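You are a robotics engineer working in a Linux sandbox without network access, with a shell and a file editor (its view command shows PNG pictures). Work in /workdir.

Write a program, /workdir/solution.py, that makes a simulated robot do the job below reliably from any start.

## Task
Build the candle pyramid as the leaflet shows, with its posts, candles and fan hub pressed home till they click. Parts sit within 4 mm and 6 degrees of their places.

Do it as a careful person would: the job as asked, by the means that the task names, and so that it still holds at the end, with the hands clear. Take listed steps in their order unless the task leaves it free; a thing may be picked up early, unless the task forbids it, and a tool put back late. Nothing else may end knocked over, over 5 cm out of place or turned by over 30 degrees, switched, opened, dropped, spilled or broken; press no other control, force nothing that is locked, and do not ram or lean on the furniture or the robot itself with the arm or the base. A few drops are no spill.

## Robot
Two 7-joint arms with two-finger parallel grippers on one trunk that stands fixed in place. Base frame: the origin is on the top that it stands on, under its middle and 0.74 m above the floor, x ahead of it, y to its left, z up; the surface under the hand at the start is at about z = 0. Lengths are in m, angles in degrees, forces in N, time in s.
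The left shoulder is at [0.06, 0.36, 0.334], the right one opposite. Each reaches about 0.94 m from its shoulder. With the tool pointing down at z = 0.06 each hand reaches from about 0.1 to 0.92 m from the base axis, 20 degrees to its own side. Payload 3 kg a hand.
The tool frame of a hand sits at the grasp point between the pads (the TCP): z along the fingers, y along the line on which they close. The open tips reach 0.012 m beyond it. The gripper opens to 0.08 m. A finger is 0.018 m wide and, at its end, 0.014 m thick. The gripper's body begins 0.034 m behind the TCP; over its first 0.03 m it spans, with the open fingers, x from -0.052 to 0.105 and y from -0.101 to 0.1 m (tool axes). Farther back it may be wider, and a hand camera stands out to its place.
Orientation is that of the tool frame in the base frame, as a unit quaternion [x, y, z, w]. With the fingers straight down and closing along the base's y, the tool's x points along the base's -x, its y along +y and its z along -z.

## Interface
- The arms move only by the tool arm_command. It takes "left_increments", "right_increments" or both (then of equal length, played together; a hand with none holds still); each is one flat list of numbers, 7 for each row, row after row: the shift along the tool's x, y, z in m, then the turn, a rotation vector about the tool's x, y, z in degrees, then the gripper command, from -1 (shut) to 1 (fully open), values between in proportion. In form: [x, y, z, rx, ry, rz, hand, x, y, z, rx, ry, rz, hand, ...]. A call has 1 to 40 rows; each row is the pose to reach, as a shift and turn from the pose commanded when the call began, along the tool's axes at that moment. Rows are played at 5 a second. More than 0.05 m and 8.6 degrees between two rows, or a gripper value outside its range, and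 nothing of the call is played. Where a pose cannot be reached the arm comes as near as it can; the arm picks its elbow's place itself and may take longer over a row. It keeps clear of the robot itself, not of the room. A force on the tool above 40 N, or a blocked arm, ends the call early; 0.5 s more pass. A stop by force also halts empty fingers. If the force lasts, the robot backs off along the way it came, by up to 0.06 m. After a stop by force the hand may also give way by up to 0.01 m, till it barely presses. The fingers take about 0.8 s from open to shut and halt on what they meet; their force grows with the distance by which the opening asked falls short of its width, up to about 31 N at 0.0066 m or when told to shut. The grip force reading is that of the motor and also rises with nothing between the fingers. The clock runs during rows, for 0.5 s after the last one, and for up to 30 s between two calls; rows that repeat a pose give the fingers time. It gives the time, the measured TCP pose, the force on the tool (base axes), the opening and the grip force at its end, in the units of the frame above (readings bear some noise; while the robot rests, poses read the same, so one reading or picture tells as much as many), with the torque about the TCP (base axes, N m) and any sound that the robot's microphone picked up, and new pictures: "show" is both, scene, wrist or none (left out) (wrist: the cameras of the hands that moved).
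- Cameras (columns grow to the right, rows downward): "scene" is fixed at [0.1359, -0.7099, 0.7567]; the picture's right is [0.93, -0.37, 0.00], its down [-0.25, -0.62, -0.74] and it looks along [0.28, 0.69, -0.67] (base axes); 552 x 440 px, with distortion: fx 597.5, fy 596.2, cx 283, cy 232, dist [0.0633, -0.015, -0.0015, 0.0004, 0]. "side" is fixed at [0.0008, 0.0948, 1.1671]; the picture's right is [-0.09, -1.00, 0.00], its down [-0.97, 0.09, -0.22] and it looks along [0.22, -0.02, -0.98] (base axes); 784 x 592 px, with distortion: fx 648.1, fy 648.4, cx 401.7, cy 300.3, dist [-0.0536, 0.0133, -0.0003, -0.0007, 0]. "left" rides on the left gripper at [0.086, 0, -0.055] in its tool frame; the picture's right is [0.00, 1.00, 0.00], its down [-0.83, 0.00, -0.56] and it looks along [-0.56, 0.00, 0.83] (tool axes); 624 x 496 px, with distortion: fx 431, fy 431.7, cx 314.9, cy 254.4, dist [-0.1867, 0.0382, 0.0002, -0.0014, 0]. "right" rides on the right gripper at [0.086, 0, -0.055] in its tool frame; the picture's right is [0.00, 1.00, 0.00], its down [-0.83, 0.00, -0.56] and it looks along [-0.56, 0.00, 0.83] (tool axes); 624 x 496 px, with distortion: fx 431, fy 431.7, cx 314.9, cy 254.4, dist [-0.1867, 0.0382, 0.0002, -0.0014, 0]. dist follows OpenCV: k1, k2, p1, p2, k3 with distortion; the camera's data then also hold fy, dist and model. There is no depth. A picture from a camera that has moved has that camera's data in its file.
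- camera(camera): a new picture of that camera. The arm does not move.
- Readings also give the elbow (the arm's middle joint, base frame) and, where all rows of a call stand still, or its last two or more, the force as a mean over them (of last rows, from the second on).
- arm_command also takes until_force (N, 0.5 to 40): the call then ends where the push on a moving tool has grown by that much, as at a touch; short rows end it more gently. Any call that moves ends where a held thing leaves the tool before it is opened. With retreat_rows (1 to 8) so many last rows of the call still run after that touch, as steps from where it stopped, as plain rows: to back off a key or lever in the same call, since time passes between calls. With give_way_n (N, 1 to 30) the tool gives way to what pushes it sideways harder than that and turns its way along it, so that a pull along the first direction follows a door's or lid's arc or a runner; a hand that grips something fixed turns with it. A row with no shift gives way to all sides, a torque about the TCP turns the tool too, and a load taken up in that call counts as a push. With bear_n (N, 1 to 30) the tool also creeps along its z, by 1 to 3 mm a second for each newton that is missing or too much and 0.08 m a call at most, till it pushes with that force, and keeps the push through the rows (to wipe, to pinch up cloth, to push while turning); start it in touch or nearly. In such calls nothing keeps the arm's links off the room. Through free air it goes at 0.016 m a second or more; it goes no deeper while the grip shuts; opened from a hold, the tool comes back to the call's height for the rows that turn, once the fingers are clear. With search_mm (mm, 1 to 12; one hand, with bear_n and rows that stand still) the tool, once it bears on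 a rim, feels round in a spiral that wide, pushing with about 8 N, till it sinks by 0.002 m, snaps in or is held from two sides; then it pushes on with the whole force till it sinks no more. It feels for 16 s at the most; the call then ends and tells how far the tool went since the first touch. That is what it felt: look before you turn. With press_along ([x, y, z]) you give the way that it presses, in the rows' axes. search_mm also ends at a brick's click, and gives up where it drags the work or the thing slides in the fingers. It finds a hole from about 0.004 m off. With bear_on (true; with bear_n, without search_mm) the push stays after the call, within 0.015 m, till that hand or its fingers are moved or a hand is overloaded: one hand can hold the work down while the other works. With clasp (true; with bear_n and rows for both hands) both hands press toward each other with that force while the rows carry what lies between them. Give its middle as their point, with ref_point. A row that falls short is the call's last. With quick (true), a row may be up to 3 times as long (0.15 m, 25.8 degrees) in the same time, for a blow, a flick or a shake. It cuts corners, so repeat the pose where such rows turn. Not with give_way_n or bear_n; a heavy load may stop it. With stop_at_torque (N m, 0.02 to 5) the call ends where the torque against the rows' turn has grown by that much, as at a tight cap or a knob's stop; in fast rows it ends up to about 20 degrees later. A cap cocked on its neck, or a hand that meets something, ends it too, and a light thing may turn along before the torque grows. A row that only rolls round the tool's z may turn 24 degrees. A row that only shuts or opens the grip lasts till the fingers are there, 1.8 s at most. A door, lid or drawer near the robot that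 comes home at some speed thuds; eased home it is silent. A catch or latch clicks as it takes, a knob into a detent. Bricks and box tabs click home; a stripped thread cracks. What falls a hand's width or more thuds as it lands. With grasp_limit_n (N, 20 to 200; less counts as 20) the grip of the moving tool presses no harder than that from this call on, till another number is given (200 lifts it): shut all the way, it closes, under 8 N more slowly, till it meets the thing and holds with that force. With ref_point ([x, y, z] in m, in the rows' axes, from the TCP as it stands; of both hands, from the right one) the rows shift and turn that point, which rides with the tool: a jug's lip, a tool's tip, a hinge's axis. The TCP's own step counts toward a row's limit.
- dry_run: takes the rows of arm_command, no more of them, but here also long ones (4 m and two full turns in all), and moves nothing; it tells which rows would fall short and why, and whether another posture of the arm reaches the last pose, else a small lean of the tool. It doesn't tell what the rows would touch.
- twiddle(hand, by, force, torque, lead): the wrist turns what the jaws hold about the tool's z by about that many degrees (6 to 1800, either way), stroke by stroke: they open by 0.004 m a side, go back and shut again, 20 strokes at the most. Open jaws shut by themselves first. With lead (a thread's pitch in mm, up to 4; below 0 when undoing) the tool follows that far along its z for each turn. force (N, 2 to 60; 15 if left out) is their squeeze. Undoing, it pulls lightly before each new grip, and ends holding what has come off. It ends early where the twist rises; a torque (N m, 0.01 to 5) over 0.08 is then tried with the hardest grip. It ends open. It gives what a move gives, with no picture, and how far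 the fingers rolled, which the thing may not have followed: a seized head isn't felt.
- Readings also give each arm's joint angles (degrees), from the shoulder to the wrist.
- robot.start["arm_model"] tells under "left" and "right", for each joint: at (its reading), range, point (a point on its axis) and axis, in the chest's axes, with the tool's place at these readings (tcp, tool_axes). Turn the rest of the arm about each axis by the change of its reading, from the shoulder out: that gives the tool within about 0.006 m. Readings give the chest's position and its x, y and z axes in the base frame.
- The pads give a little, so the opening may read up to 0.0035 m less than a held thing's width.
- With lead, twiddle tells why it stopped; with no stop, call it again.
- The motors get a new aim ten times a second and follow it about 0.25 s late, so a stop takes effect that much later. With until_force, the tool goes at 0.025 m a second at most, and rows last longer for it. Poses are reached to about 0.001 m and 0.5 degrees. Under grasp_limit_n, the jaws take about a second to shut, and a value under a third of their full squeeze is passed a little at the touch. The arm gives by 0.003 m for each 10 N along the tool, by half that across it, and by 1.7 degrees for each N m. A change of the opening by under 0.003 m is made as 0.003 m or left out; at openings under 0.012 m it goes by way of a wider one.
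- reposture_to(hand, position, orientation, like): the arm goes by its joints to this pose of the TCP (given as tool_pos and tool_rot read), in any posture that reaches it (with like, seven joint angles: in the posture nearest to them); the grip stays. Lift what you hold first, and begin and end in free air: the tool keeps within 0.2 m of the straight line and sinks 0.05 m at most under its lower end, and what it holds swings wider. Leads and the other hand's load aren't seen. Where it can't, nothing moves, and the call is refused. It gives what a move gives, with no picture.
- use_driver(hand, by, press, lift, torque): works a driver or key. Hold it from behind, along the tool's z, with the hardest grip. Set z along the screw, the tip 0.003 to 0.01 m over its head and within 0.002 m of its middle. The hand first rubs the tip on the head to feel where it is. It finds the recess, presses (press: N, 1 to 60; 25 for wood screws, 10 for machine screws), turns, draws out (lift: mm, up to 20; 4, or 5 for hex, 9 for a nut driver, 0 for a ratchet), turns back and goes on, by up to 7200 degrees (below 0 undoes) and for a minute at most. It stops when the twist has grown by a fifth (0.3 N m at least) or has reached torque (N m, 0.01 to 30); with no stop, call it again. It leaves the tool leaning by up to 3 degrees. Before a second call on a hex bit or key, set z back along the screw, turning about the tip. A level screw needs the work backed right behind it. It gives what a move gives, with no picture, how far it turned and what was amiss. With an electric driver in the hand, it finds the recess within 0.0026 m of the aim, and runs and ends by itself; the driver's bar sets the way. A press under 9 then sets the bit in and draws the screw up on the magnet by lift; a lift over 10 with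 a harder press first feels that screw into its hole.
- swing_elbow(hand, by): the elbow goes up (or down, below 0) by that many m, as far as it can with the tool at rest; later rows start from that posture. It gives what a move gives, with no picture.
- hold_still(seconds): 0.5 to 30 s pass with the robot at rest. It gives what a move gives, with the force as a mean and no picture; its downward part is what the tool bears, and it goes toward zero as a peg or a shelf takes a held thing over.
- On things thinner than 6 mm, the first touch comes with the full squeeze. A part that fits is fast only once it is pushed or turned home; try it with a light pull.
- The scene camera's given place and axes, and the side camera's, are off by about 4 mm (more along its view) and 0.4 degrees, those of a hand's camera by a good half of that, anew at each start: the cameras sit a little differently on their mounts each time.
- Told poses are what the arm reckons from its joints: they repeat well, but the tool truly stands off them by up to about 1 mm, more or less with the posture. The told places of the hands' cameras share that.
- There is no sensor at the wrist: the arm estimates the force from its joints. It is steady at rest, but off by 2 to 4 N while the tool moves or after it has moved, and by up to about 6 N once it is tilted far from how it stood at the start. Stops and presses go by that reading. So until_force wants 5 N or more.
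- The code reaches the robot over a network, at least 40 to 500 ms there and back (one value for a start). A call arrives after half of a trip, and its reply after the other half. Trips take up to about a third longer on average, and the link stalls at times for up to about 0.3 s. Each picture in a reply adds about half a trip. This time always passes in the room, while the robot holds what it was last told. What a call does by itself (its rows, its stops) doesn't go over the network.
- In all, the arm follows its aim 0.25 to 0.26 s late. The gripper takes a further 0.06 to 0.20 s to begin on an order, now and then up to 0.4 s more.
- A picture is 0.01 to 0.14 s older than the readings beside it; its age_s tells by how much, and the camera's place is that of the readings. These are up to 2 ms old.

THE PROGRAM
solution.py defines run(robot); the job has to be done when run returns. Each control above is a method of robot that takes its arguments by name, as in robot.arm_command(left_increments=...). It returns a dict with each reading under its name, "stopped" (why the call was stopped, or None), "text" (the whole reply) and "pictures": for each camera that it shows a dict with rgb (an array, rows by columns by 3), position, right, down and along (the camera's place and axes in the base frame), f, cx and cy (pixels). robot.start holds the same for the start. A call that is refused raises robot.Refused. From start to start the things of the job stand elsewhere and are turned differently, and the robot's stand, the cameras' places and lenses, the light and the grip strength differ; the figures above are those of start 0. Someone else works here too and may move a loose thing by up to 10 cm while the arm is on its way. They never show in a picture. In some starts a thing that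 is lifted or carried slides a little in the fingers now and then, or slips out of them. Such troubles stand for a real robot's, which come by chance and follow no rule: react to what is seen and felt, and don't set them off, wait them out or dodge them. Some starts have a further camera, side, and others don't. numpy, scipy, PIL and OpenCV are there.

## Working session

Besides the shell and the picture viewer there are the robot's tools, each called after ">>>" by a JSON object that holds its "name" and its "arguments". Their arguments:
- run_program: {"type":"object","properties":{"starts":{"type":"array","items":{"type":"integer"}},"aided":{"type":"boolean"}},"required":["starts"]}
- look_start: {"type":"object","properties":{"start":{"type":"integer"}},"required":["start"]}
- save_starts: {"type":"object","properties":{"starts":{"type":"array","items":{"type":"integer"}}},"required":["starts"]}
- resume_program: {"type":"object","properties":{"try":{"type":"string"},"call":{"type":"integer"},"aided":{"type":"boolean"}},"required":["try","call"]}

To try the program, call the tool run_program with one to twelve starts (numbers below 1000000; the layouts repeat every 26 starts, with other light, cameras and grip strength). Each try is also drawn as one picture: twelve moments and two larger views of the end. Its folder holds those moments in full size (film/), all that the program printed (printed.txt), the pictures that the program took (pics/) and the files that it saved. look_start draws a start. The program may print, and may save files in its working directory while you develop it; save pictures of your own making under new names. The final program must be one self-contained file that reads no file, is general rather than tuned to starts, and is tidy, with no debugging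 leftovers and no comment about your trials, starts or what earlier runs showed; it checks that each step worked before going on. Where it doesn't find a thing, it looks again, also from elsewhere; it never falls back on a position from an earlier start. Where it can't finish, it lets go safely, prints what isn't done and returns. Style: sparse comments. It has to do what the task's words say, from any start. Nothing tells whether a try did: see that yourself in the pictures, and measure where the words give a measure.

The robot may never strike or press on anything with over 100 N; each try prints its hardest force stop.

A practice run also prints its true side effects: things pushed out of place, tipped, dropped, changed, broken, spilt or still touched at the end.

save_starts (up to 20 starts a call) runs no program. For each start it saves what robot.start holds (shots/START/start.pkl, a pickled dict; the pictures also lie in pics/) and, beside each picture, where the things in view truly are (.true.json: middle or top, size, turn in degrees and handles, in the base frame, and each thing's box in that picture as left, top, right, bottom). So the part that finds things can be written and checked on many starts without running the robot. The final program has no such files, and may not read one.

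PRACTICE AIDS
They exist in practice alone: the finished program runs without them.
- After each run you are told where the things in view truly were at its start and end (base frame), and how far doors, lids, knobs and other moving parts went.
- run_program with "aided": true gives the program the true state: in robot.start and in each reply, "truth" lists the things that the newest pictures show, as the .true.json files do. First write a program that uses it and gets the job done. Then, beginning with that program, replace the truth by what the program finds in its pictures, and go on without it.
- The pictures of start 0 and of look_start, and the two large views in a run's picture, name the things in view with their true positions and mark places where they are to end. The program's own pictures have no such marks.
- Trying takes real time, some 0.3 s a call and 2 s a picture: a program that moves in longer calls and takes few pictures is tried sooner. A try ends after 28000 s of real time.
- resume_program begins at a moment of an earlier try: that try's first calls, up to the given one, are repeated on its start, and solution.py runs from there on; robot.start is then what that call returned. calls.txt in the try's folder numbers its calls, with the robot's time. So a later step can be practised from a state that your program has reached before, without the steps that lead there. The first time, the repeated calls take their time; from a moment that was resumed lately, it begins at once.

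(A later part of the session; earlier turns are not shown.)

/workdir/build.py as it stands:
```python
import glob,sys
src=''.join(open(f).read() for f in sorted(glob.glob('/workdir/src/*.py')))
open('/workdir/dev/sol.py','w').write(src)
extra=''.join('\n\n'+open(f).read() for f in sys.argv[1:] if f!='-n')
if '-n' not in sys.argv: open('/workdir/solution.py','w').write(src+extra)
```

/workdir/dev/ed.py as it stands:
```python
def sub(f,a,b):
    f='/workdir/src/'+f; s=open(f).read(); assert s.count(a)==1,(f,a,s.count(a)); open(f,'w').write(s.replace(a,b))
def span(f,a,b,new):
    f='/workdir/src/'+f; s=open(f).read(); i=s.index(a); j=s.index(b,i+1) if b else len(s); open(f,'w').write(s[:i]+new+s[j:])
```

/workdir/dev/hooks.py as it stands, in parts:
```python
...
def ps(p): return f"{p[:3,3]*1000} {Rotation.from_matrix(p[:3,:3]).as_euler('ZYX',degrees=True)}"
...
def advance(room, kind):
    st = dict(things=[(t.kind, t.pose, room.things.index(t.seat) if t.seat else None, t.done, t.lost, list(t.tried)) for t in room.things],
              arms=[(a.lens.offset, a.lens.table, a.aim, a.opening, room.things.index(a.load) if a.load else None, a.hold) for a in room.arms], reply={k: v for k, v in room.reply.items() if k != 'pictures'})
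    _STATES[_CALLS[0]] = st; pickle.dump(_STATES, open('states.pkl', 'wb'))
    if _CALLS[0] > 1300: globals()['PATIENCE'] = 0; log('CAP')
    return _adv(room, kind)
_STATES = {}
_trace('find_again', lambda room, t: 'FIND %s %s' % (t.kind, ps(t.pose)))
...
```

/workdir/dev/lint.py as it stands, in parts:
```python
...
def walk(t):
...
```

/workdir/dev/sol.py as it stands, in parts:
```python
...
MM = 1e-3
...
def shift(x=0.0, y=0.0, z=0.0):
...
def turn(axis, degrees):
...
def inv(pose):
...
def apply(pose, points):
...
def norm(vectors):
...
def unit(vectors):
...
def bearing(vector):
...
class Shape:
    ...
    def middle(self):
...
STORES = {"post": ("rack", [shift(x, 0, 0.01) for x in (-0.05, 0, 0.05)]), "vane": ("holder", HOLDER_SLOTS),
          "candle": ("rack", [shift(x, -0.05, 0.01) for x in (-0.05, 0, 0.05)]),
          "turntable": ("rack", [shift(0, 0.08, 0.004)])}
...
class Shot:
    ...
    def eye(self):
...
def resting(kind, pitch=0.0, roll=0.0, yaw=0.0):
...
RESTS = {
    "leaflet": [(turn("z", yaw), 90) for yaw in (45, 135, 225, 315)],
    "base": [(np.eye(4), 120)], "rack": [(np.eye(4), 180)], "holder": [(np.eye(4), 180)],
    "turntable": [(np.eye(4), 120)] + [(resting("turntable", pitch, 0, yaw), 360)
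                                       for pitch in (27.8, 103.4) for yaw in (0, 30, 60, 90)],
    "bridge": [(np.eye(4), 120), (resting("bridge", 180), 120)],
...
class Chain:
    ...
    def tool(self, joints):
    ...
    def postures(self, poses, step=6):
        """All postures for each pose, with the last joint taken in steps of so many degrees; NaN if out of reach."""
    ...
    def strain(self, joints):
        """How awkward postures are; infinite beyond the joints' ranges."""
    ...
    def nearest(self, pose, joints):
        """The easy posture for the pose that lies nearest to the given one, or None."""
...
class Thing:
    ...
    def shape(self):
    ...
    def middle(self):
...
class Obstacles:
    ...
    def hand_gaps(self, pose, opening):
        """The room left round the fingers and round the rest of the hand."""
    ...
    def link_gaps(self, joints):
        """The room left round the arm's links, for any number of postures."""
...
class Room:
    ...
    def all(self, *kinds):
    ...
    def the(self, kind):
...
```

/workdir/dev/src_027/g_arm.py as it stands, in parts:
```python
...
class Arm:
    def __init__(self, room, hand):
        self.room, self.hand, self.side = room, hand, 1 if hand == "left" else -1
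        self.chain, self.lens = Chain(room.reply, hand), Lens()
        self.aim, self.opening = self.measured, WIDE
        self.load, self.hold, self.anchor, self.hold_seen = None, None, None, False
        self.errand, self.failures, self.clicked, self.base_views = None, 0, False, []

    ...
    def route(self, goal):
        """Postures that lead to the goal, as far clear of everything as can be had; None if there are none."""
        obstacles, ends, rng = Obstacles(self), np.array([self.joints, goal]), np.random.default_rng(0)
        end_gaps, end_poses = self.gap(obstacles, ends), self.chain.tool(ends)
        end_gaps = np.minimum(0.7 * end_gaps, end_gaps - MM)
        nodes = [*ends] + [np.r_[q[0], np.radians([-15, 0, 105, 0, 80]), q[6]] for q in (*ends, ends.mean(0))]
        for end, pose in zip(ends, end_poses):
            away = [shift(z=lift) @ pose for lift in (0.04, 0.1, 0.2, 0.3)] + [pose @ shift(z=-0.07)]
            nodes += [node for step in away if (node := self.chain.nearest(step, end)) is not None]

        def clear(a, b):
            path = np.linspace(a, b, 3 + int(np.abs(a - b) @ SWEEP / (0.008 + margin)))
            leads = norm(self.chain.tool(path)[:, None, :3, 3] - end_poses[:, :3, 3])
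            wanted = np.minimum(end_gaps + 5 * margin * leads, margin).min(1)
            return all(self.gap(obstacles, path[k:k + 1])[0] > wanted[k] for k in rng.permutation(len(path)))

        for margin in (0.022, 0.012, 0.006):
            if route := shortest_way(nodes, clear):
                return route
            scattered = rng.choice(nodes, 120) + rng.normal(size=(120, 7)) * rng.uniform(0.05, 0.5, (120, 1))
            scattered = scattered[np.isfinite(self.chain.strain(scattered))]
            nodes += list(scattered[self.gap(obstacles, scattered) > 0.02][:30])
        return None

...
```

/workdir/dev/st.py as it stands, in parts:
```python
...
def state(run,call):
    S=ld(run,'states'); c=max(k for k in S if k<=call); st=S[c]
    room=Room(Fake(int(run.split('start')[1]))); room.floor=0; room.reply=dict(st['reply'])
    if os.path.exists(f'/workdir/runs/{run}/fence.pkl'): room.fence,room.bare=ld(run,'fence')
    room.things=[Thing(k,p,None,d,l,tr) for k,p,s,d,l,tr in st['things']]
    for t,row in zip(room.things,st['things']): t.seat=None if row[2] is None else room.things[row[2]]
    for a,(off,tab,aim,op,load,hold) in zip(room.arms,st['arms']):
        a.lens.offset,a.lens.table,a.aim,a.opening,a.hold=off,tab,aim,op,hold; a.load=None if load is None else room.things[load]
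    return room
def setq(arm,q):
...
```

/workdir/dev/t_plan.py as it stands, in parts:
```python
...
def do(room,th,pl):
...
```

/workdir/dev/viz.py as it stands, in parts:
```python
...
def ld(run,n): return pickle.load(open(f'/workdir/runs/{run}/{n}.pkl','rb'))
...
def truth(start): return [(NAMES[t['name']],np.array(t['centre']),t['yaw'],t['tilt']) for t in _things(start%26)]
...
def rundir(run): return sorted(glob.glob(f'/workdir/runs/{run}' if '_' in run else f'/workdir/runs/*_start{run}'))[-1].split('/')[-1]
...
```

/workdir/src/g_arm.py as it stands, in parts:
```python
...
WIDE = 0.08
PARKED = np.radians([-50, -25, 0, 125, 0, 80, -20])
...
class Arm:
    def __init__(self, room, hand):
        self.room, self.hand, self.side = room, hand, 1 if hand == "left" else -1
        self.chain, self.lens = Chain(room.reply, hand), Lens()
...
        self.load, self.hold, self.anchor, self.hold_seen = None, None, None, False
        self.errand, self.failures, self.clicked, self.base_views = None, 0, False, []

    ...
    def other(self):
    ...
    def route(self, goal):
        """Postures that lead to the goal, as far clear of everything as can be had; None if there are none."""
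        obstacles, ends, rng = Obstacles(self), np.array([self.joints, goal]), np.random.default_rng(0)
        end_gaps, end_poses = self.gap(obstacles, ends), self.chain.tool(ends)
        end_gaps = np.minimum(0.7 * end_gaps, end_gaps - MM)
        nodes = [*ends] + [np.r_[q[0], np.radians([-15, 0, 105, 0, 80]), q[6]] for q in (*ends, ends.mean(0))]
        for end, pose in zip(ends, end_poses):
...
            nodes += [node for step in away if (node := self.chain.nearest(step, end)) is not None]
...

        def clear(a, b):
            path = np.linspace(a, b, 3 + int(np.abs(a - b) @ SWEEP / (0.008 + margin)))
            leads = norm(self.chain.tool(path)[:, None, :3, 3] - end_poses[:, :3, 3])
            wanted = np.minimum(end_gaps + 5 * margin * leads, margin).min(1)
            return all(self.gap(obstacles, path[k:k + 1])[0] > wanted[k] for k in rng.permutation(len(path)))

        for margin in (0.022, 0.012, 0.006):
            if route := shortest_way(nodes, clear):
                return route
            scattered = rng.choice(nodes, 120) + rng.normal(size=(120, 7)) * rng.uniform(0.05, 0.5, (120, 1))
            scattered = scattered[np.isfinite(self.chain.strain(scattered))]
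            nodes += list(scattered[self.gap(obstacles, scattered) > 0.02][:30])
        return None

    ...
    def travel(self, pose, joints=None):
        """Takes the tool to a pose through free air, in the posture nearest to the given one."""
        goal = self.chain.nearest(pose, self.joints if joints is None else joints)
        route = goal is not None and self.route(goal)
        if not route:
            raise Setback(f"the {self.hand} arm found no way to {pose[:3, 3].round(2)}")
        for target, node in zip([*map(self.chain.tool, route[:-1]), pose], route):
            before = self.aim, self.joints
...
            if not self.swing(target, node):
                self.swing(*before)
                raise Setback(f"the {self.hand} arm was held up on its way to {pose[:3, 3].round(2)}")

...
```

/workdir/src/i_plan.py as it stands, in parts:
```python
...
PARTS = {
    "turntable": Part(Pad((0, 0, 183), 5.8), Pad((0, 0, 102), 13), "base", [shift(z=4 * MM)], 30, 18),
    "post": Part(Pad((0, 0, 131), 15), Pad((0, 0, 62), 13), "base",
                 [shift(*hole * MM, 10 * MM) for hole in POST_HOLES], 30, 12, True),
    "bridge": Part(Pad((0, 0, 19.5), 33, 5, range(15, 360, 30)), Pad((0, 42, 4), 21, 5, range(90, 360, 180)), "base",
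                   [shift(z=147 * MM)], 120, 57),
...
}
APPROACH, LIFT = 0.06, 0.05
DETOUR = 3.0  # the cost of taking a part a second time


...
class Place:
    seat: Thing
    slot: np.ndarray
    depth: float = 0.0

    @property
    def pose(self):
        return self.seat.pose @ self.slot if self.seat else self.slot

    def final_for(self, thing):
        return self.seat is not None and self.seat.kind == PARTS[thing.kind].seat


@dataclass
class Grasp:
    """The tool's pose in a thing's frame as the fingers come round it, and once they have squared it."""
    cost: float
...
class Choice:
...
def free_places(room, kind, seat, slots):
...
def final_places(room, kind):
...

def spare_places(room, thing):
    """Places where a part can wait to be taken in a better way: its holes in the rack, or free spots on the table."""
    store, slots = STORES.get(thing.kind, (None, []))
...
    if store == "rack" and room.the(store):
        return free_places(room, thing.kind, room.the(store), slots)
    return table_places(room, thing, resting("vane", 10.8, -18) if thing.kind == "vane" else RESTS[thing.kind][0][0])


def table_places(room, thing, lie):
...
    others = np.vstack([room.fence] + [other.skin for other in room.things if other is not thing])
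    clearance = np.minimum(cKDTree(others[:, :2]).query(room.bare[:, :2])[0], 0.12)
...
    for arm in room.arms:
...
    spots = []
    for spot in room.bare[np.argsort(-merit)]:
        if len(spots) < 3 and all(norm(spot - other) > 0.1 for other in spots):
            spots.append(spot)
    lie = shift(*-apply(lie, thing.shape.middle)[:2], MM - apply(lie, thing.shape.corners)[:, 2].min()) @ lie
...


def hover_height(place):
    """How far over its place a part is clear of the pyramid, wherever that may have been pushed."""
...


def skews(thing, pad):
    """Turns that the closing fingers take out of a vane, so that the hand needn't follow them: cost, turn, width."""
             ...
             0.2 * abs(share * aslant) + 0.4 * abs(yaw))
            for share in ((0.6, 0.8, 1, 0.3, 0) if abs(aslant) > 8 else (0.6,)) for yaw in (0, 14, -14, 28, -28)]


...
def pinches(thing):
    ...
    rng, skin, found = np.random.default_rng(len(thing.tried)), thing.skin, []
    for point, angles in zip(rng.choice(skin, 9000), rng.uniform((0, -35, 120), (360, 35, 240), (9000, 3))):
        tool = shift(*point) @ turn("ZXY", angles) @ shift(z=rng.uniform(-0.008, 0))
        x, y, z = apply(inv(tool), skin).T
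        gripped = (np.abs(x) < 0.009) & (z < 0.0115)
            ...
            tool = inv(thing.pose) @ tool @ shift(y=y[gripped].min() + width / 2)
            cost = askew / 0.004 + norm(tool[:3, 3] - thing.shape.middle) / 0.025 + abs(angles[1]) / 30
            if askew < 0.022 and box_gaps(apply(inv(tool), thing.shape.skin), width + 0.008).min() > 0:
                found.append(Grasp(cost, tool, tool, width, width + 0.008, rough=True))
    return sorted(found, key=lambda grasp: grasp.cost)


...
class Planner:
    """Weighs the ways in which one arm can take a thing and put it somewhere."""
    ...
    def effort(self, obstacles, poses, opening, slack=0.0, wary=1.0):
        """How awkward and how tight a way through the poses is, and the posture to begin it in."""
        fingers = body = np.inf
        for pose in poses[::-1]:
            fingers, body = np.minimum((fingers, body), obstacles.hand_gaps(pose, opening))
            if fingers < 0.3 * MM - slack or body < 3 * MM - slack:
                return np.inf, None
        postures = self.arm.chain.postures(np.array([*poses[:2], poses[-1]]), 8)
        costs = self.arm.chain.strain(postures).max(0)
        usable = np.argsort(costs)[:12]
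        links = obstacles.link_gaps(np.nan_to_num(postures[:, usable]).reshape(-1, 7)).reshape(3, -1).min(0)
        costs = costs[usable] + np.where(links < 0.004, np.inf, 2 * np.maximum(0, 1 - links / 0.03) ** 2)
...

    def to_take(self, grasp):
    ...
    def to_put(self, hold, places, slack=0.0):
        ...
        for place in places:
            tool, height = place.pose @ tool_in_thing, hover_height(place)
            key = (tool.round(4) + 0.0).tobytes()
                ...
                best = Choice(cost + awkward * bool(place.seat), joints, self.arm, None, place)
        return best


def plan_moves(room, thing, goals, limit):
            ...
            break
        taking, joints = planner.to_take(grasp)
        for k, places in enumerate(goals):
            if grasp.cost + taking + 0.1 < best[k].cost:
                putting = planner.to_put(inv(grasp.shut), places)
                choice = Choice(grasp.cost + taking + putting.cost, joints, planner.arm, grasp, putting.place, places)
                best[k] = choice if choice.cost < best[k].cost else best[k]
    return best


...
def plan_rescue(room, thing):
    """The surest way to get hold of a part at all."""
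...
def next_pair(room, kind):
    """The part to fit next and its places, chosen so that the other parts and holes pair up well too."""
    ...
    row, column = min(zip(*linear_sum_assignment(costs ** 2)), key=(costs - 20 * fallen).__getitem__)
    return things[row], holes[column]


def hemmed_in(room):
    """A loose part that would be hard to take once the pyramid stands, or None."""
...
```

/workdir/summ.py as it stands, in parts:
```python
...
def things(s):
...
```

```bash
cd /workdir/dev; python - <<'E'
from ed import *
sub('g_arm.py','''        self.aim, self.opening = self.measured, WIDE
''','''        self.aim, self.opening, self.trail = self.measured, WIDE, []
''')
sub('g_arm.py','''            away = [shift(z=lift) @ pose for lift in (0.04, 0.1, 0.2, 0.3)] + [pose @ shift(z=-0.07)]
            nodes += [node for step in away if (node := self.chain.nearest(step, end)) is not None]
''','''            outward = shift(*0.1 * unit(pose[:2, 3] - self.chain.points[1, :2]), 0.05) @ pose
            away = [shift(z=lift) @ pose for lift in (0.04, 0.1, 0.2, 0.3)] + [pose @ shift(z=-0.07), outward]
            nodes += [node for step in away if (node := self.chain.nearest(step, end)) is not None]
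        nodes += self.trail[-4:]
''')
sub('g_arm.py','''            before = self.aim, self.joints
''','''            before = self.aim, self.joints
            self.trail.append(self.joints)
''')
span('i_plan.py','def spare_places','    spots = []','''def spare_places(room, thing):
    """Places where a part can wait to be taken in a better way: its holes in the rack, or free spots on the table."""
    store, slots = STORES.get(thing.kind, (None, []))
    if thing.kind == "candle" and thing.seat:
        return table_places(room, thing, np.eye(4))
    if store == "rack" and room.the(store):
        return free_places(room, thing.kind, room.the(store), slots)
    return table_places(room, thing, resting("vane", 10.8, -18) if thing.kind == "vane" else RESTS[thing.kind][0][0])


def table_places(room, thing, lie):
    """Poses on a few spots of the table that are clear of everything and handy for both arms."""
    others = np.vstack([room.fence] + [other.skin for other in room.things if other is not thing])
    clearance = np.minimum(cKDTree(others[:, :2]).query(room.bare[:, :2])[0], 0.12)
    merit = clearance + np.minimum(norm(room.bare - room.the("base").middle), 0.3) + np.minimum(room.bare[:, 0], 0.25)
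    merit -= 0.05 * norm(room.bare - thing.middle)
    for arm in room.arms:
        reach = norm((room.bare - arm.chain.points[1])[:, :2])
        merit -= np.maximum(0.32 - reach, 0) + 0.4 * np.maximum(reach - 0.72, 0)
''')
E
cd ..; python build.py -n dev/hooks.py; cd dev; cat > t_all.py <<'E'
from t_plan import *
def first_state(run):
    room=state(run,min(ld(run,'states')))
    for a in room.arms: setq(a,PARKED)
    T=truth(int(run.split('start')[1]))
    for t in room.all('vane'):
        if not t.seat and not t.lost:
            _,c,yaw,tilt=min((x for x in T if x[0]=='vane'),key=lambda x:norm(x[1]-t.middle))
            if tilt in(32,150):
                p=turn('z',bearing(t.pose[:,0]))@(resting('vane',10.8,-30) if tilt==32 else resting('vane',5.4,150)); t.pose=shift(*(t.middle-apply(p,t.shape.middle))[:2])@p
    room.things=[t for t in room.things if not t.lost]
    return room
def sim(room,name):
    t=time.time(); o=''
    for kind in PARTS:
        o+=' |'+kind[:2]
        while any(not x.done for x in room.all(kind)):
            t1=time.time(); th,pl=((h,[]) if kind=='turntable' and (h:=hemmed_in(room)) else next_pair(room,kind)); b=th.middle; d=do(room,th,pl); o+=d
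            if d.endswith('>'): o+=str((th.middle[:2]*100).round().astype(int))
            if os.environ.get("V"): print(th.kind,b.round(2),d,th.middle.round(2),"%.0fs"%(time.time()-t1),flush=True)
    print(name,'%.0fs'%(time.time()-t),o,flush=True)
if __name__=='__main__':
    for r in sys.argv[1:]:
        run=rundir(r); sim(first_state(run),'L%d %s'%(int(run.split('start')[1])%26,r))
E
(V=1 timeout 500 python t_all.py 168 > /tmp/a.txt 2>&1 &) ; V=1 timeout 500 python t_all.py 177; sleep 5; cat /tmp/a.txt
```

```text
turntable [0.19 0.22 0.1 ]  r3.3/15 [0.38 0.02 0.1 ] 14s
post [0.34 0.27 0.08]  r1.2 [ 0.36 -0.03  0.08] 14s
post [0.34 0.17 0.08]  l1.2 [0.44 0.03 0.08] 9s
post [0.34 0.22 0.08]  r1.3 [0.35 0.07 0.08] 4s
bridge [0.37 0.45 0.01]  l1.5 [0.37 0.03 0.16] 3s
candle [0.29 0.17 0.05]  r1.7 [0.42 0.09 0.05] 23s
candle [0.29 0.27 0.05]  r1.9/15 [ 0.43 -0.05  0.05] 16s
candle [0.29 0.22 0.05]  r3.0 [0.3  0.01 0.05] 11s
hub [ 0.12 -0.12  0.03]  l0.8 [0.38 0.02 0.22] 2s
vane [ 0.53 -0.18  0.01]  l0.4 [0.38 0.09 0.21] 31s
vane [ 0.32 -0.21  0.03]  l0.5 [0.32 0.05 0.21] 35s
vane [ 0.39 -0.21  0.03]  l0.6 [0.44 0.06 0.21] 37s
vane [ 0.51 -0.36  0.01]  r1.0 [ 0.33 -0.02  0.21] 18s
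vane [ 0.28 -0.36  0.01]  r3.1 [ 0.39 -0.05  0.21] 17s
vane [ 0.21 -0.31  0.01]  l10.0r [ 0.44 -0.01  0.21] 27s
L21 177 261s  |tu r3.3/15 |po r1.2 l1.2 r1.3 |br l1.5 |ca r1.7 r1.9/15 r3.0 |hu l0.8 |va l0.4 l0.5 l0.6 r1.0 r3.1 l10.0r
turntable [0.33 0.69 0.1 ]  l2.4/-30 [0.29 0.49 0.1 ] 11s
post [0.25 0.69 0.08]  l2.1 [0.32 0.54 0.08] 59s
post [0.25 0.74 0.08]  l2.7/30 [0.32 0.44 0.08] 37s
post [0.25 0.64 0.08]  l11.1/60 [0.23 0.49 0.08] 48s
bridge [0.55 0.89 0.01]  l6.4/-180 @0[60 23 26] r6.1> [0.39 0.   0.01] 35s
bridge [0.39 0.   0.01]  l2.9/-15 [0.3  0.5  0.16] 12s
candle [0.2  0.7  0.05]  l2.1/15 [0.37 0.49 0.05] 37s
```

```bash
cd /workdir/dev; python - <<'E'
from t_all import *
import cProfile,pstats
room=first_state('027_start169')
pr=cProfile.Profile(); pr.enable(); next_pair(room,'candle'); next_pair(room,'vane'); pr.disable()
pstats.Stats(pr).sort_stats('cumtime').print_stats(16)
E
tail -n +8 /tmp/a.txt; grep -h END ../runs/027_*/log.txt | cut -c1-80
```

```text
         12680861 function calls (12680855 primitive calls) in 89.346 seconds

   Ordered by: cumulative time
   List reduced from 239 to 16 due to restriction <16>

   ncalls  tottime  percall  cumtime  percall filename:lineno(function)
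        2    0.004    0.002   89.379   44.689 /workdir/dev/sol.py:1608(next_pair)
        9    0.394    0.044   89.373    9.930 /workdir/dev/sol.py:1507(plan_moves)
    24905    1.088    0.000   84.182    0.003 /workdir/dev/sol.py:1472(effort)
    22614    0.304    0.000   72.049    0.003 /workdir/dev/sol.py:1488(to_take)
     8487   40.372    0.005   47.365    0.006 /workdir/dev/sol.py:878(link_gaps)
    54286    6.924    0.000   21.515    0.000 /workdir/dev/sol.py:863(hand_gaps)
    15815    0.229    0.000   15.229    0.001 /workdir/dev/sol.py:1493(to_put)
     8487    4.421    0.001   12.128    0.001 /workdir/dev/sol.py:768(postures)
   100144    4.297    0.000    8.979    0.000 /workdir/dev/sol.py:842(box_gaps)
   128061    2.807    0.000    3.780    0.000 /workdir/dev/sol.py:706(spin)
     8559    0.285    0.000    3.710    0.000 /workdir/dev/sol.py:764(balls)
   400576    3.584    0.000    3.584    0.000 /workdir/dev/sol.py:845(<genexpr>)
   122808    0.198    0.000    3.146    0.000 /workdir/dev/sol.py:50(inv)
   194398    0.503    0.000    2.967    0.000 /workdir/dev/sol.py:58(dot)
     8595    0.912    0.000    2.941    0.000 /workdir/dev/sol.py:752(frames)


candle [0.2  0.75 0.05]  l3.7/30 [0.25 0.56 0.05] 28s
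candle [0.2  0.65 0.05]  l2.0/-15> [ 0.26 -0.08  0.04] 45s
 973.9 c419 END cpu 247 ('peak 390 MB', ['1661468'], '13:36') ['t', 'b', 'h', 'c
1742.8 c882 END cpu 415 ('peak 422 MB', ['2857020'], '13:54') ['t', 'b', 'h', 'c
2041.2 c633 END cpu 1451 ('peak 435 MB', ['3391204'], '14:10') ['t', 'b', 'c', '
1166.4 c550 END cpu 294 ('peak 391 MB', ['2518976'], '13:40') ['t', 'b', 'h', 'c
1170.9 c610 END cpu 224 ('peak 386 MB', ['2232896'], '13:39') ['t', 'b', 'h', 'c
2404.9 c961 END cpu 887 ('peak 434 MB', ['3135664'], '14:07') ['t', 'b', 'h', 'c
1109.0 c442 END cpu 211 ('peak 391 MB', ['1980312'], '13:37') ['t', 'b', 'h', 'c
```

```bash
cd /workdir/dev; python - <<'E'
from ed import *
sub('i_plan.py','''        fingers = body = np.inf
        for pose in poses[::-1]:
''','''        fingers = body = np.inf
        if not self.arm.chain.in_reach(poses[-1]):
            return np.inf, None
        for pose in poses[::-1]:
''')
sub('i_plan.py','''        usable = np.argsort(costs)[:12]
''','''        usable = np.argsort(costs)[:min(12, np.isfinite(costs).sum())]
        if not len(usable):
            return np.inf, None
''')
sub('i_plan.py','np.nan_to_num(postures[:, usable]).reshape','postures[:, usable].reshape')
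sub('i_plan.py','''        if not self.arm.chain.in_reach(poses[-1]):
''','''        if norm(apply(poses[-1], (0, 0, -0.21)) - self.arm.chain.points[1]) > REACH:
''')
sub('i_plan.py','''APPROACH, LIFT = 0.06, 0.05
''','''APPROACH, LIFT = 0.06, 0.05
REACH = 0.81  # from the shoulder to the last joint
''')
E
cd ..; python build.py -n dev/hooks.py; cd dev; python - <<'E'
from t_all import *
room=first_state('027_start169'); c=room.arms[0].chain
rng=np.random.default_rng(0); q=rng.uniform(*c.limits.T,(100000,7)); q=q[np.isfinite(c.strain(q))]
T=c.tool(q); print(norm(T[:,:3,3]-0.21*T[:,:3,2]-c.points[1]).max())
import cProfile,pstats
pr=cProfile.Profile(); pr.enable(); next_pair(room,'candle'); next_pair(room,'vane'); pr.disable()
pstats.Stats(pr).sort_stats('cumtime').print_stats(8)
E
cat > t12.py <<'E'
from t_all import *
room=state('027_start168',225+5)
print([(t.kind,t.done) for t in room.things], [a.load for a in room.arms])
for a in room.arms: setq(a,PARKED)
T=truth(12)
for t in room.all('vane'):
    _,c,yaw,tilt=min((x for x in T if x[0]=='vane'),key=lambda x:norm(x[1]-t.middle))
    if tilt in(32,150):
        p=turn('z',bearing(t.pose[:,0]))@(resting('vane',10.8,-30) if tilt==32 else resting('vane',5.4,150)); t.pose=shift(*(t.middle-apply(p,t.shape.middle))[:2])@p
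sim(room,'12')
E
V=1 timeout 400 python t12.py
```

```text
0.8074251402978541
         11516644 function calls (11516638 primitive calls) in 92.039 seconds

   Ordered by: cumulative time
   List reduced from 231 to 8 due to restriction <8>

   ncalls  tottime  percall  cumtime  percall filename:lineno(function)
        2    0.003    0.002   92.090   46.045 /workdir/dev/sol.py:1613(next_pair)
        9    0.465    0.052   92.084   10.232 /workdir/dev/sol.py:1512(plan_moves)
    24905    1.310    0.000   85.733    0.003 /workdir/dev/sol.py:1473(effort)
    22614    0.360    0.000   75.802    0.003 /workdir/dev/sol.py:1493(to_take)
     6660   38.404    0.006   44.911    0.007 /workdir/dev/sol.py:878(link_gaps)
    48222    8.184    0.000   24.359    0.001 /workdir/dev/sol.py:863(hand_gaps)
    15815    0.280    0.000   13.776    0.001 /workdir/dev/sol.py:1498(to_put)
     7389    4.505    0.001   13.015    0.002 /workdir/dev/sol.py:768(postures)


[('mast', False), ('base', False), ('leaflet', False), ('turntable', True), ('bridge', True), ('hub', False), ('rack', False), ('holder', False), ('candle', False), ('candle', True), ('candle', False), ('post', True), ('post', True), ('post', True), ('vane', False), ('vane', False), ('vane', False), ('vane', False), ('vane', False), ('vane', False)] [Thing(kind='candle', pose=array([[-0.05,  1.  ,  0.  ,  0.2 ],
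       [-1.  , -0.05,  0.02,  0.69],
       [ 0.02, -0.  ,  1.  ,  0.06],
       [ 0.  ,  0.  ,  0.  ,  1.  ]]), seat=None, done=False, lost=False, searches=[array([[ 0.04,  1.  , -0.04,  0.2 ],
       [ 0.87, -0.06, -0.49,  0.7 ],
       [-0.5 , -0.02, -0.87,  0.07],
       [ 0.  ,  0.  ,  0.  ,  1.  ]])], tried=[]), None]Traceback (most recent call last):
  File "/workdir/dev/t12.py", line 10, in <module>
    sim(room,'12')
    ~~~^^^^^^^^^^^
  File "/workdir/dev/t_all.py", line 18, in sim
    t1=time.time(); th,pl=((h,[]) if kind=='turntable' and (h:=hemmed_in(room)) else next_pair(room,kind)); b=th.middle; d=do(room,th,pl); o+=d
                                                                                                                           ~~^^^^^^^^^^^^
  File "/workdir/dev/t_plan.py", line 39, in do
    p=Planner(arm,th).to_put(arm.hold,[c.place]); o+=go(arm,shift(z=hover_height(c.place))@c.place.pose@c.grasp.shut,p.joints); arm.load=None
                                                     ~~^^^^^^^^^^^^^^^^^^^^^^^^^^^^^^^^^^^^^^^^^^^^^^^^^^^^^^^^^^^^^^^^^^^^^^^
  File "/workdir/dev/t_plan.py", line 15, in go
    g=arm.chain.nearest(pose,q); t=time.time(); r=g is not None and arm.route(g)
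  File "/workdir/dev/sol.py", line 803, in nearest
    cost = np.nan_to_num(((options - joints) ** 2).sum(1)) + 0.3 * self.strain(options)
                           ~~~~~~~~^~~~~~~~
TypeError: unsupported operand type(s) for -: 'float' and 'NoneType'
```

```bash
cd /workdir/dev; sed -i 's/Thing(k,p,None,d,l,tr)/Thing(k,p,None,d,l,0,tr)/' st.py; python - <<'E'
from ed import *
span('i_plan.py','        taking, joints = planner.to_take(grasp)\n        for k, places in enumerate(goals):','    return best\n','''        for k, places in enumerate(goals):
            putting = planner.to_put(inv(grasp.shut), places if grasp.cost + 0.3 < best[k].cost else [])
            if grasp.cost + putting.cost + 0.1 < best[k].cost:
                taking, joints = planner.to_take(grasp)
                choice = Choice(grasp.cost + taking + putting.cost, joints, planner.arm, grasp, putting.place, places)
                best[k] = choice if choice.cost < best[k].cost else best[k]
''')
E
cd ..; python build.py -n dev/hooks.py; cd dev; sed -i 's/225+5/233/; /^print(\[/d' t12.py; (V=1 timeout 300 python t12.py > /tmp/a.txt 2>&1 &); python - <<'E'
from t_all import *
print(list(ld('027_start168','states'))[:25])
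room=first_state('027_start169')
import cProfile,pstats
pr=cProfile.Profile(); pr.enable(); next_pair(room,'candle'); next_pair(room,'vane'); pr.disable()
pstats.Stats(pr).sort_stats('cumtime').print_stats(10)
E
sleep 100; cat /tmp/a.txt
```

```text
[55, 70, 80, 89, 100, 109, 120, 130, 151, 155, 171, 183, 193, 202, 213, 223, 234, 243, 253, 262, 272, 281, 291, 300, 310]
         34303739 function calls (34303733 primitive calls) in 194.928 seconds

   Ordered by: cumulative time
   List reduced from 231 to 10 due to restriction <10>

   ncalls  tottime  percall  cumtime  percall filename:lineno(function)
        2    0.017    0.009  195.066   97.533 /workdir/dev/sol.py:1613(next_pair)
        9    0.518    0.058  195.046   21.672 /workdir/dev/sol.py:1512(plan_moves)
   120564    3.395    0.000  182.157    0.002 /workdir/dev/sol.py:1498(to_put)
    28104    2.220    0.000  171.083    0.006 /workdir/dev/sol.py:1473(effort)
    11884   86.604    0.007   97.943    0.008 /workdir/dev/sol.py:878(link_gaps)
    93209   15.671    0.000   45.082    0.000 /workdir/dev/sol.py:863(hand_gaps)
    12809    7.536    0.001   22.432    0.002 /workdir/dev/sol.py:768(postures)
   182886    7.907    0.000   16.564    0.000 /workdir/dev/sol.py:842(box_gaps)
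   587497    0.748    0.000   11.902    0.000 /workdir/dev/sol.py:50(inv)


candle [0.2 0.7 0.1]  l3.8/30 [0.25 0.56 0.05] 13s
candle [0.2  0.65 0.05]  l1.8> [0.39 0.   0.04] 18s
candle [0.39 0.   0.04]  l0.3> [0.2  0.75 0.05] 18s
candle [0.2  0.75 0.05]  l0.8> [0.39 0.   0.04] 18s
candle [0.39 0.   0.04]  NONE [0.39 0.   0.04] 17s
hub [0.28 0.33 0.03]  l4.1/-45 [0.29 0.49 0.22] 10s
vane [0.36 0.18 0.03]  l3.2r [0.32 0.55 0.21] 23s
vane [0.52 0.12 0.01]  l2.2r [0.36 0.49 0.21] 16s
vane [0.55 0.23 0.01]  l3.5/-15 [0.22 0.49 0.21] 13s
vane [0.29 0.12 0.01]  l4.2/-15r [0.33 0.43 0.21] 8s
vane [0.21 0.19 0.01]  r0.7> [0.39 0.09 0.01] 12s
vane [0.39 0.09 0.01]  l4.3/15r [0.26 0.43 0.21] 5s
vane [0.49 0.25 0.01]  r4.4/-165r @0[ 61 -23  42] l3.6 [0.26 0.55 0.21] 11s
12 182s  |tu |po |br |ca l3.8/30 l1.8>[39  0] l0.3>[20 75] l0.8>[39  0] NONE |hu l4.1/-45 |va l3.2r l2.2r l3.5/-15 l4.2/-15r r0.7>[39  9] l4.3/15r r4.4/-165r @0[ 61 -23  42] l3.6
```

```bash
cd /workdir/dev; python - <<'E'
from ed import *
span('i_plan.py','        for k, places in enumerate(goals):\n            putting = planner.to_put(inv(grasp.shut), places if','    return best\n','''        taking, joints = planner.to_take(grasp)
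        for k, places in enumerate(goals):
            if grasp.cost + taking + 0.1 < best[k].cost:
                putting = planner.to_put(inv(grasp.shut), places)
                choice = Choice(grasp.cost + taking + putting.cost, joints, planner.arm, grasp, putting.place, places)
                best[k] = choice if choice.cost < best[k].cost else best[k]
''')
E
cd ..; python build.py -n dev/hooks.py; cd dev; cat > t12b.py <<'E'
from t_all import *
room=state('027_start168',234)
for a in room.arms: setq(a,PARKED)
th=[t for t in room.all('candle') if not t.done][0]
pl=final_places(room,'candle'); print(ps(pl[0].pose), ps(room.the('base').pose))
for arm in room.arms:
    P=Planner(arm,th); ob=P.round_place
    for pitch in (0,15,30,45,60,-15,-30,-45,-60):
        shut=shift(z=.058)@turn('y',180+pitch)@shift(z=-.003); o=''
        for p in pl:
            tool=p.pose@shut; h=hover_height(p)
            poses=[shift(z=h*s)@tool for s in (1,.6,.35,.15)]+[tool@shift(z=-.025),tool]
            g=np.min([ob.hand_gaps(x,.013) for x in poses],0)
            if g[0]<0 or g[1]<0.0: continue
            q=arm.chain.postures(np.array([*poses[:2],poses[-1]]),8); st=arm.chain.strain(q); c=st.max(0); ok=np.isfinite(c)
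            l=ob.link_gaps(q[:,ok].reshape(-1,7)).reshape(3,-1) if ok.any() else None
            o+='  [x%d b%.0f %s]'%(bearing(tool[:,0]),g[1]*1000,'c%.1f l%s'%(c.min(),(l[:,l.min(0).argmax()]*1000).round()) if ok.any() else st.min(1).round(1))
        print(arm.hand,pitch,o[:600])
E
python t12b.py
```

```text
[252.38 417.95   9.94] ypr [91.53  0.01  0.04] [291.46 490.03  -0.11] ypr [91.53  0.01  0.04]
left 0   [x-133 b4 [inf inf  3.]]  [x-118 b6 [inf inf 2.9]]  [x-103 b4 [inf inf 2.9]]
left 15 
left 30   [x91 b2 [5.9 inf 3.1]]
left 45   [x76 b9 [inf inf 6.5]]  [x91 b19 [7.3 inf 4.3]]  [x106 b3 [1.6 9.8 inf]]
left 60   [x76 b9 [inf inf 9.9]]  [x91 b13 [inf inf 2.7]]  [x106 b8 c6.9 l[-48.  -7.  11.]]
left -15   [x-133 b15 [inf inf 5.3]]  [x-118 b10 [inf inf 4.6]]  [x-103 b15 [inf inf 4.6]]
left -30   [x-88 b8 [inf inf 2.9]]  [x-103 b11 [inf inf 10.]]
left -45   [x-88 b2 [inf inf 4.4]]  [x-103 b9 [inf inf 5.6]]
left -60 
right 0   [x-118 b6 [inf 5.  6.3]]  [x-103 b4 [inf 4.6 6.1]]
right 15 
right 30 
right 45 
right 60 
right -15 
right -30 
right -45 
right -60 
```

```bash
cd /workdir/dev; sed -i 's/h=hover_height(p)/h=0.035/' t12b.py; python t12b.py
```

```text
[252.38 417.95   9.94] ypr [91.53  0.01  0.04] [291.46 490.03  -0.11] ypr [91.53  0.01  0.04]
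left 0   [x-133 b4 c4.9 l[ 0. 16. 15.]]  [x-118 b6 c4.6 l[ 0. 19. 21.]]  [x-103 b4 c4.6 l[-0.  4.  6.]]
left 15 
left 30   [x91 b2 c3.9 l[-14. -13. -14.]]
left 45   [x76 b9 c8.7 l[-25. -27. -26.]]  [x91 b19 c9.1 l[-13. -15. -14.]]  [x106 b2 [inf inf inf]]
left 60   [x76 b9 c11.7 l[-31. -31. -31.]]  [x91 b13 [inf inf 2.7]]  [x106 b8 c2.6 l[10. 10. 11.]]
left -15   [x-133 b14 c5.3 l[-28. -31. -35.]]  [x-118 b10 c4.8 l[-11. -29. -25.]]  [x-103 b15 c4.6 l[-11. -18.  -8.]]
left -30   [x-88 b7 c3.8 l[-14. -13. -14.]]  [x-103 b11 c12.5 l[-19. -17. -19.]]
left -45   [x-88 b2 c7.2 l[-13. -15. -14.]]  [x-103 b9 c8.0 l[-25. -27. -26.]]
left -60 
right 0   [x-133 b4 c6.5 l[-77. -70. -59.]]  [x-118 b6 c6.3 l[-77. -71. -62.]]  [x-103 b4 c6.1 l[-78. -74. -65.]]
right 15 
right 30   [x91 b2 c1.9 l[-14. -13. -14.]]
right 45   [x76 b9 c4.4 l[-25. -27. -26.]]  [x91 b19 c2.2 l[-13. -15. -14.]]  [x106 b2 c2.0 l[6. 5. 5.]]
right 60   [x76 b9 c5.2 l[-31. -31. -29.]]  [x91 b13 c3.7 l[-13. -13. -12.]]  [x106 b8 c4.6 l[10. 10. 11.]]
right -15   [x-133 b14 c3.0 l[-56. -45. -28.]]  [x-118 b10 c2.7 l[-47. -38. -21.]]  [x-103 b15 c2.3 l[-40. -31. -16.]]
right -30   [x-88 b7 c1.7 l[-14. -13. -14.]]  [x-103 b11 c1.8 l[-18. -17. -19.]]
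right -45   [x-88 b2 c1.9 l[-13. -15. -14.]]  [x-103 b9 c4.6 l[-25. -27. -26.]]
right -60 
```

```bash
cd /workdir/dev; python - <<'E'
from ed import *
sub('i_plan.py','''    depth: float = 0.0

    @property
    def pose(self):
        return self.seat.pose @ self.slot if self.seat else self.slot
''','''    depth: float = 0.0
    cramped: bool = False

    @property
    def pose(self):
        return self.seat.pose @ self.slot if self.seat else self.slot

    @property
    def hover(self):
        """How far over it a part is brought: given room, clear of the pyramid wherever that may have been pushed."""
        roomy = max(self.depth + 0.06, 0.235 - self.pose[2, 3]) if self.seat else 0.06
        return self.depth + 0.025 if self.cramped else roomy
''')
span('i_plan.py','def hover_height','def skews','')
span('i_plan.py','            tool, height = place.pose @ tool_in_thing','        return best\n','''            tool, extra = place.pose @ tool_in_thing, awkward * bool(place.seat) + 3 * place.cramped
            key = (tool.round(4) + 0.0).tobytes(), place.cramped
            if key not in self.known:
                poses = [shift(z=place.hover * share) @ tool for share in (1, 0.6, 0.35, 0.15)]
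                self.known[key] = self.effort(self.round_place, poses + [tool @ shift(z=-0.025), tool], self.width, slack)
            cost, joints = self.known[key]
            if cost + extra < best.cost:
                best = Choice(cost + extra, joints, self.arm, None, place)
''')
sub('i_plan.py','''    return things[row], holes[column]
''','''    cramped = [Place(place.seat, place.slot @ turn("z", yaw), place.depth, True) for place in holes[column]
               for yaw in ((0, part.period / 2) if part.period <= 30 else (0,)) if costs[row, column] >= 6]
    return things[row], holes[column] + cramped
''')
s=open('../src/k_work.py').read().replace('hover_height(place)','place.hover'); open('../src/k_work.py','w').write(s)
s=open('t_plan.py').read().replace('hover_height(c.place)','c.place.hover'); open('t_plan.py','w').write(s)
E
cd ..; python build.py -n dev/hooks.py; cd dev; sed -i "s/^sim(room,'12')/room.things=[t for t in room.things if t.kind!='vane']; sim(room,'12')/" t12.py; (V=1 timeout 200 python t12.py > /tmp/a.txt 2>&1 &); cat > t21.py <<'E'
from t_all import *
room=state('027_start177',508)
for a in room.arms: setq(a,PARKED)
th=min(room.all('vane'),key=lambda t:t.middle[0]); print(ps(th.pose))
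t=time.time(); c=plan_rescue(room,th); print('rescue',c.cost,c.arm and (c.arm.hand,ps(c.grasp.offered),c.grasp.width,c.grasp.cost),time.time()-t)
pad=PARTS['vane'].pad; block=shift(4*MM,0,10*MM)
for arm in room.arms:
  P=Planner(arm,th)
  for yaw in (0,14,-14,28,-28,42,-42,56,-56):
    best=(np.inf,)
    for share,az,pitch in itertools.product((.3,.6,1),(0,180),range(-45,46,15)):
        shut=shift(*np.array(pad.point)*MM)@turn('ZY',(az,180+pitch))@shift(z=-.003)
        g=Grasp(0,block@turn('XZ',(share*29,yaw))@inv(block)@shut,shut,.012,(24+6*share+.4*abs(yaw))*MM)
        best=min(best,(P.to_take(g)[0],share,az,pitch))
    print(arm.hand,yaw,best)
E
python t21.py; sleep 60; cat /tmp/a.txt
```

```text
[ 189.13 -270.14   12.1 ] ypr [-70.32  10.41 -27.92]
rescue 3.5580195857747525 ('left', '[ 0.95  0.99 21.99] ypr [ 70.6  -16.48 168.34]', np.float64(0.018789000222891095), np.float64(3.168713670009998)) 3.5609986782073975
left 0 (inf,)
left 14 (inf,)
left -14 (inf,)
left 28 (inf,)
left -28 (np.float64(2.4941965384189686), 1, 180, 45)
left 42 (np.float64(3.56303110215871), 0.3, 0, 15)
left -42 (np.float64(0.8866068356370943), 1, 0, -30)
left 56 (np.float64(2.70769361308514), 0.3, 0, 15)
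left -56 (np.float64(0.7322104330359948), 1, 0, -30)
right 0 (inf,)
right 14 (inf,)
right -14 (inf,)
right 28 (inf,)
right -28 (inf,)
right 42 (np.float64(2.427907736212955), 0.3, 0, 30)
right -42 (inf,)
right 56 (np.float64(2.0008590386315412), 1, 0, 45)
right -56 (np.float64(4.1716132799564765), 0.6, 0, 0)
candle [0.2 0.7 0.1]  l3.8/30 [0.25 0.56 0.05] 24s
```

```bash
cd /workdir/dev; cat /tmp/a.txt; python - <<'E'
from ed import *
sub('i_plan.py','for yaw in (0, 14, -14, 28, -28)]','for yaw in range(-42, 43, 14)]')
sub('i_plan.py','''rng.uniform((0, -35, 120), (360, 35, 240), (9000, 3))):
        tool = shift(*point) @ turn("ZXY", angles) @ shift(z=rng.uniform(-0.008, 0))
''','''rng.normal((0, 0, 180), (360, 15, 30), (9000, 3))):
        tool = shift(*point) @ turn("ZXY", angles) @ shift(z=rng.uniform(-0.008, 0))
        tool[2, 3] = max(tool[2, 3], np.abs(tool[2, :3]) @ (0.009, 0.035, 0.0125))
''')
E
cd ..; python build.py -n dev/hooks.py; cd dev; python - <<'E'
from t_all import *
room=state('027_start177',669)
for a in room.arms: setq(a,PARKED)
for th in [t for t in room.all('vane') if not t.done]:
  print(ps(th.pose))
  for k in range(3):
    th.tried.append(np.eye(4))
    t=time.time(); c=plan_rescue(room,th); print('rescue',c.cost,c.arm and (c.arm.hand,ps(c.grasp.offered),c.grasp.width,c.grasp.cost),time.time()-t)
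E
cat /tmp/a.txt
```

```text
candle [0.2 0.7 0.1]  l3.8/30 [0.25 0.56 0.05] 24s
candle [0.2  0.65 0.05]  l14.4/-60 [0.25 0.42 0.05] 47s
[483.32 254.08  10.94] ypr [ 82.92  10.6  -29.61]
candle [0.2 0.7 0.1]  l3.8/30 [0.25 0.56 0.05] 24s
candle [0.2  0.65 0.05]  l14.4/-60 [0.25 0.42 0.05] 47sTraceback (most recent call last):
  File "<stdin>", line 8, in <module>
  File "/workdir/dev/sol.py", line 1594, in plan_rescue
    for grasp, planner in itertools.product(pinches(thing), [Planner(arm, thing) for arm in room.arms]):
                                            ~~~~~~~^^^^^^^
  File "/workdir/dev/sol.py", line 1446, in pinches
    if len(front) and len(back) and np.ptp(y[gripped]) < min(np.ptp(upper) + MM, 0.068):
                                                             ~~~~~~^^^^^^^
    return _methods._ptp(a, axis=axis, out=out, **kwargs)
           ~~~~~~~~~~~~~^^^^^^^^^^^^^^^^^^^^^^^^^^^^^^^^^
    umr_maximum(a, axis, None, out, keepdims),
    ~~~~~~~~~~~^^^^^^^^^^^^^^^^^^^^^^^^^^^^^^
ValueError: zero-size array to reduction operation maximum which has no identity
```

```bash
cd /workdir/dev; python - <<'E'
from ed import *
sub('i_plan.py','if len(front) and len(back) and np.ptp','if len(upper) and len(front) and len(back) and np.ptp')
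sub('i_plan.py','''+ abs(angles[1]) / 30
''','''+ abs(angles[1]) / 30
            cost += max(z[gripped].min() - 0.004, 0) / 0.002
''')
E
cd ..; python build.py -n dev/hooks.py; cd dev; python - <<'E'
from t_all import *
room=state('027_start177',669)
for a in room.arms: setq(a,PARKED)
for th in [t for t in room.all('vane') if not t.done]:
  print(ps(th.pose))
  for k in range(3):
    th.tried.append(np.eye(4))
    t=time.time(); c=plan_rescue(room,th); print('rescue',c.cost,c.arm and (c.arm.hand,ps(c.grasp.offered),c.grasp.width,c.grasp.cost),time.time()-t)
E
```

```text
[483.32 254.08  10.94] ypr [ 82.92  10.6  -29.61]
rescue 6.884416575869961 ('left', '[ 2.72 -7.26 23.75] ypr [  74.7   -32.73 -172.43]', np.float64(0.01545252183994611), np.float64(6.101642320528749)) 2.8360111713409424
rescue 3.374902004732689 ('left', '[-0.92 -8.2  12.44] ypr [108.16 -18.63 140.45]', np.float64(0.021307862265766225), np.float64(2.8388183572545804)) 2.3305511474609375
rescue 4.428088840129371 ('left', '[ 1.69 -5.12 19.36] ypr [ 87.69 -22.99 174.84]', np.float64(0.016305882074909905), np.float64(2.0842168004090866)) 2.5869686603546143
[ 109.66 -276.75   16.44] ypr [ 16.16   5.46 150.46]
rescue 7.193460978080959 ('left', '[39.8   5.05 -0.46] ypr [-12.52 -14.86  29.49]', np.float64(0.02952576410710328), np.float64(2.452764463951646)) 1.9391460418701172
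rescue 8.216452661420059 ('left', '[38.33  6.29 -0.17] ypr [-20.54 -11.2   25.98]', np.float64(0.02922574965234681), np.float64(2.8062663797621683)) 1.6795690059661865
rescue 8.686842204108927 ('left', '[50.95  5.46 -1.96] ypr [ -8.23 -13.48  28.97]', np.float64(0.0356194504832702), np.float64(3.7726459456727746)) 1.6157944202423096
```

```bash
cd /workdir; sed -i "s/if _CALLS\[0\] > 1300:/if _CALLS[0] > 1300 or time.time() - _T0 > 3900:/; s/^_STATES = {}/_STATES = {}; _T0 = time.time()/" dev/hooks.py; python build.py dev/hooks.py; python dev/lint.py; cp -r src dev/src_028; pgrep -fa python | head; free -m
```

```text
unused ['_NAMES', 'traceback'] long []
               total        used        free      shared  buff/cache   available
Mem:            3984         401        3495          13         336        3583
Swap:              0           0           0
```

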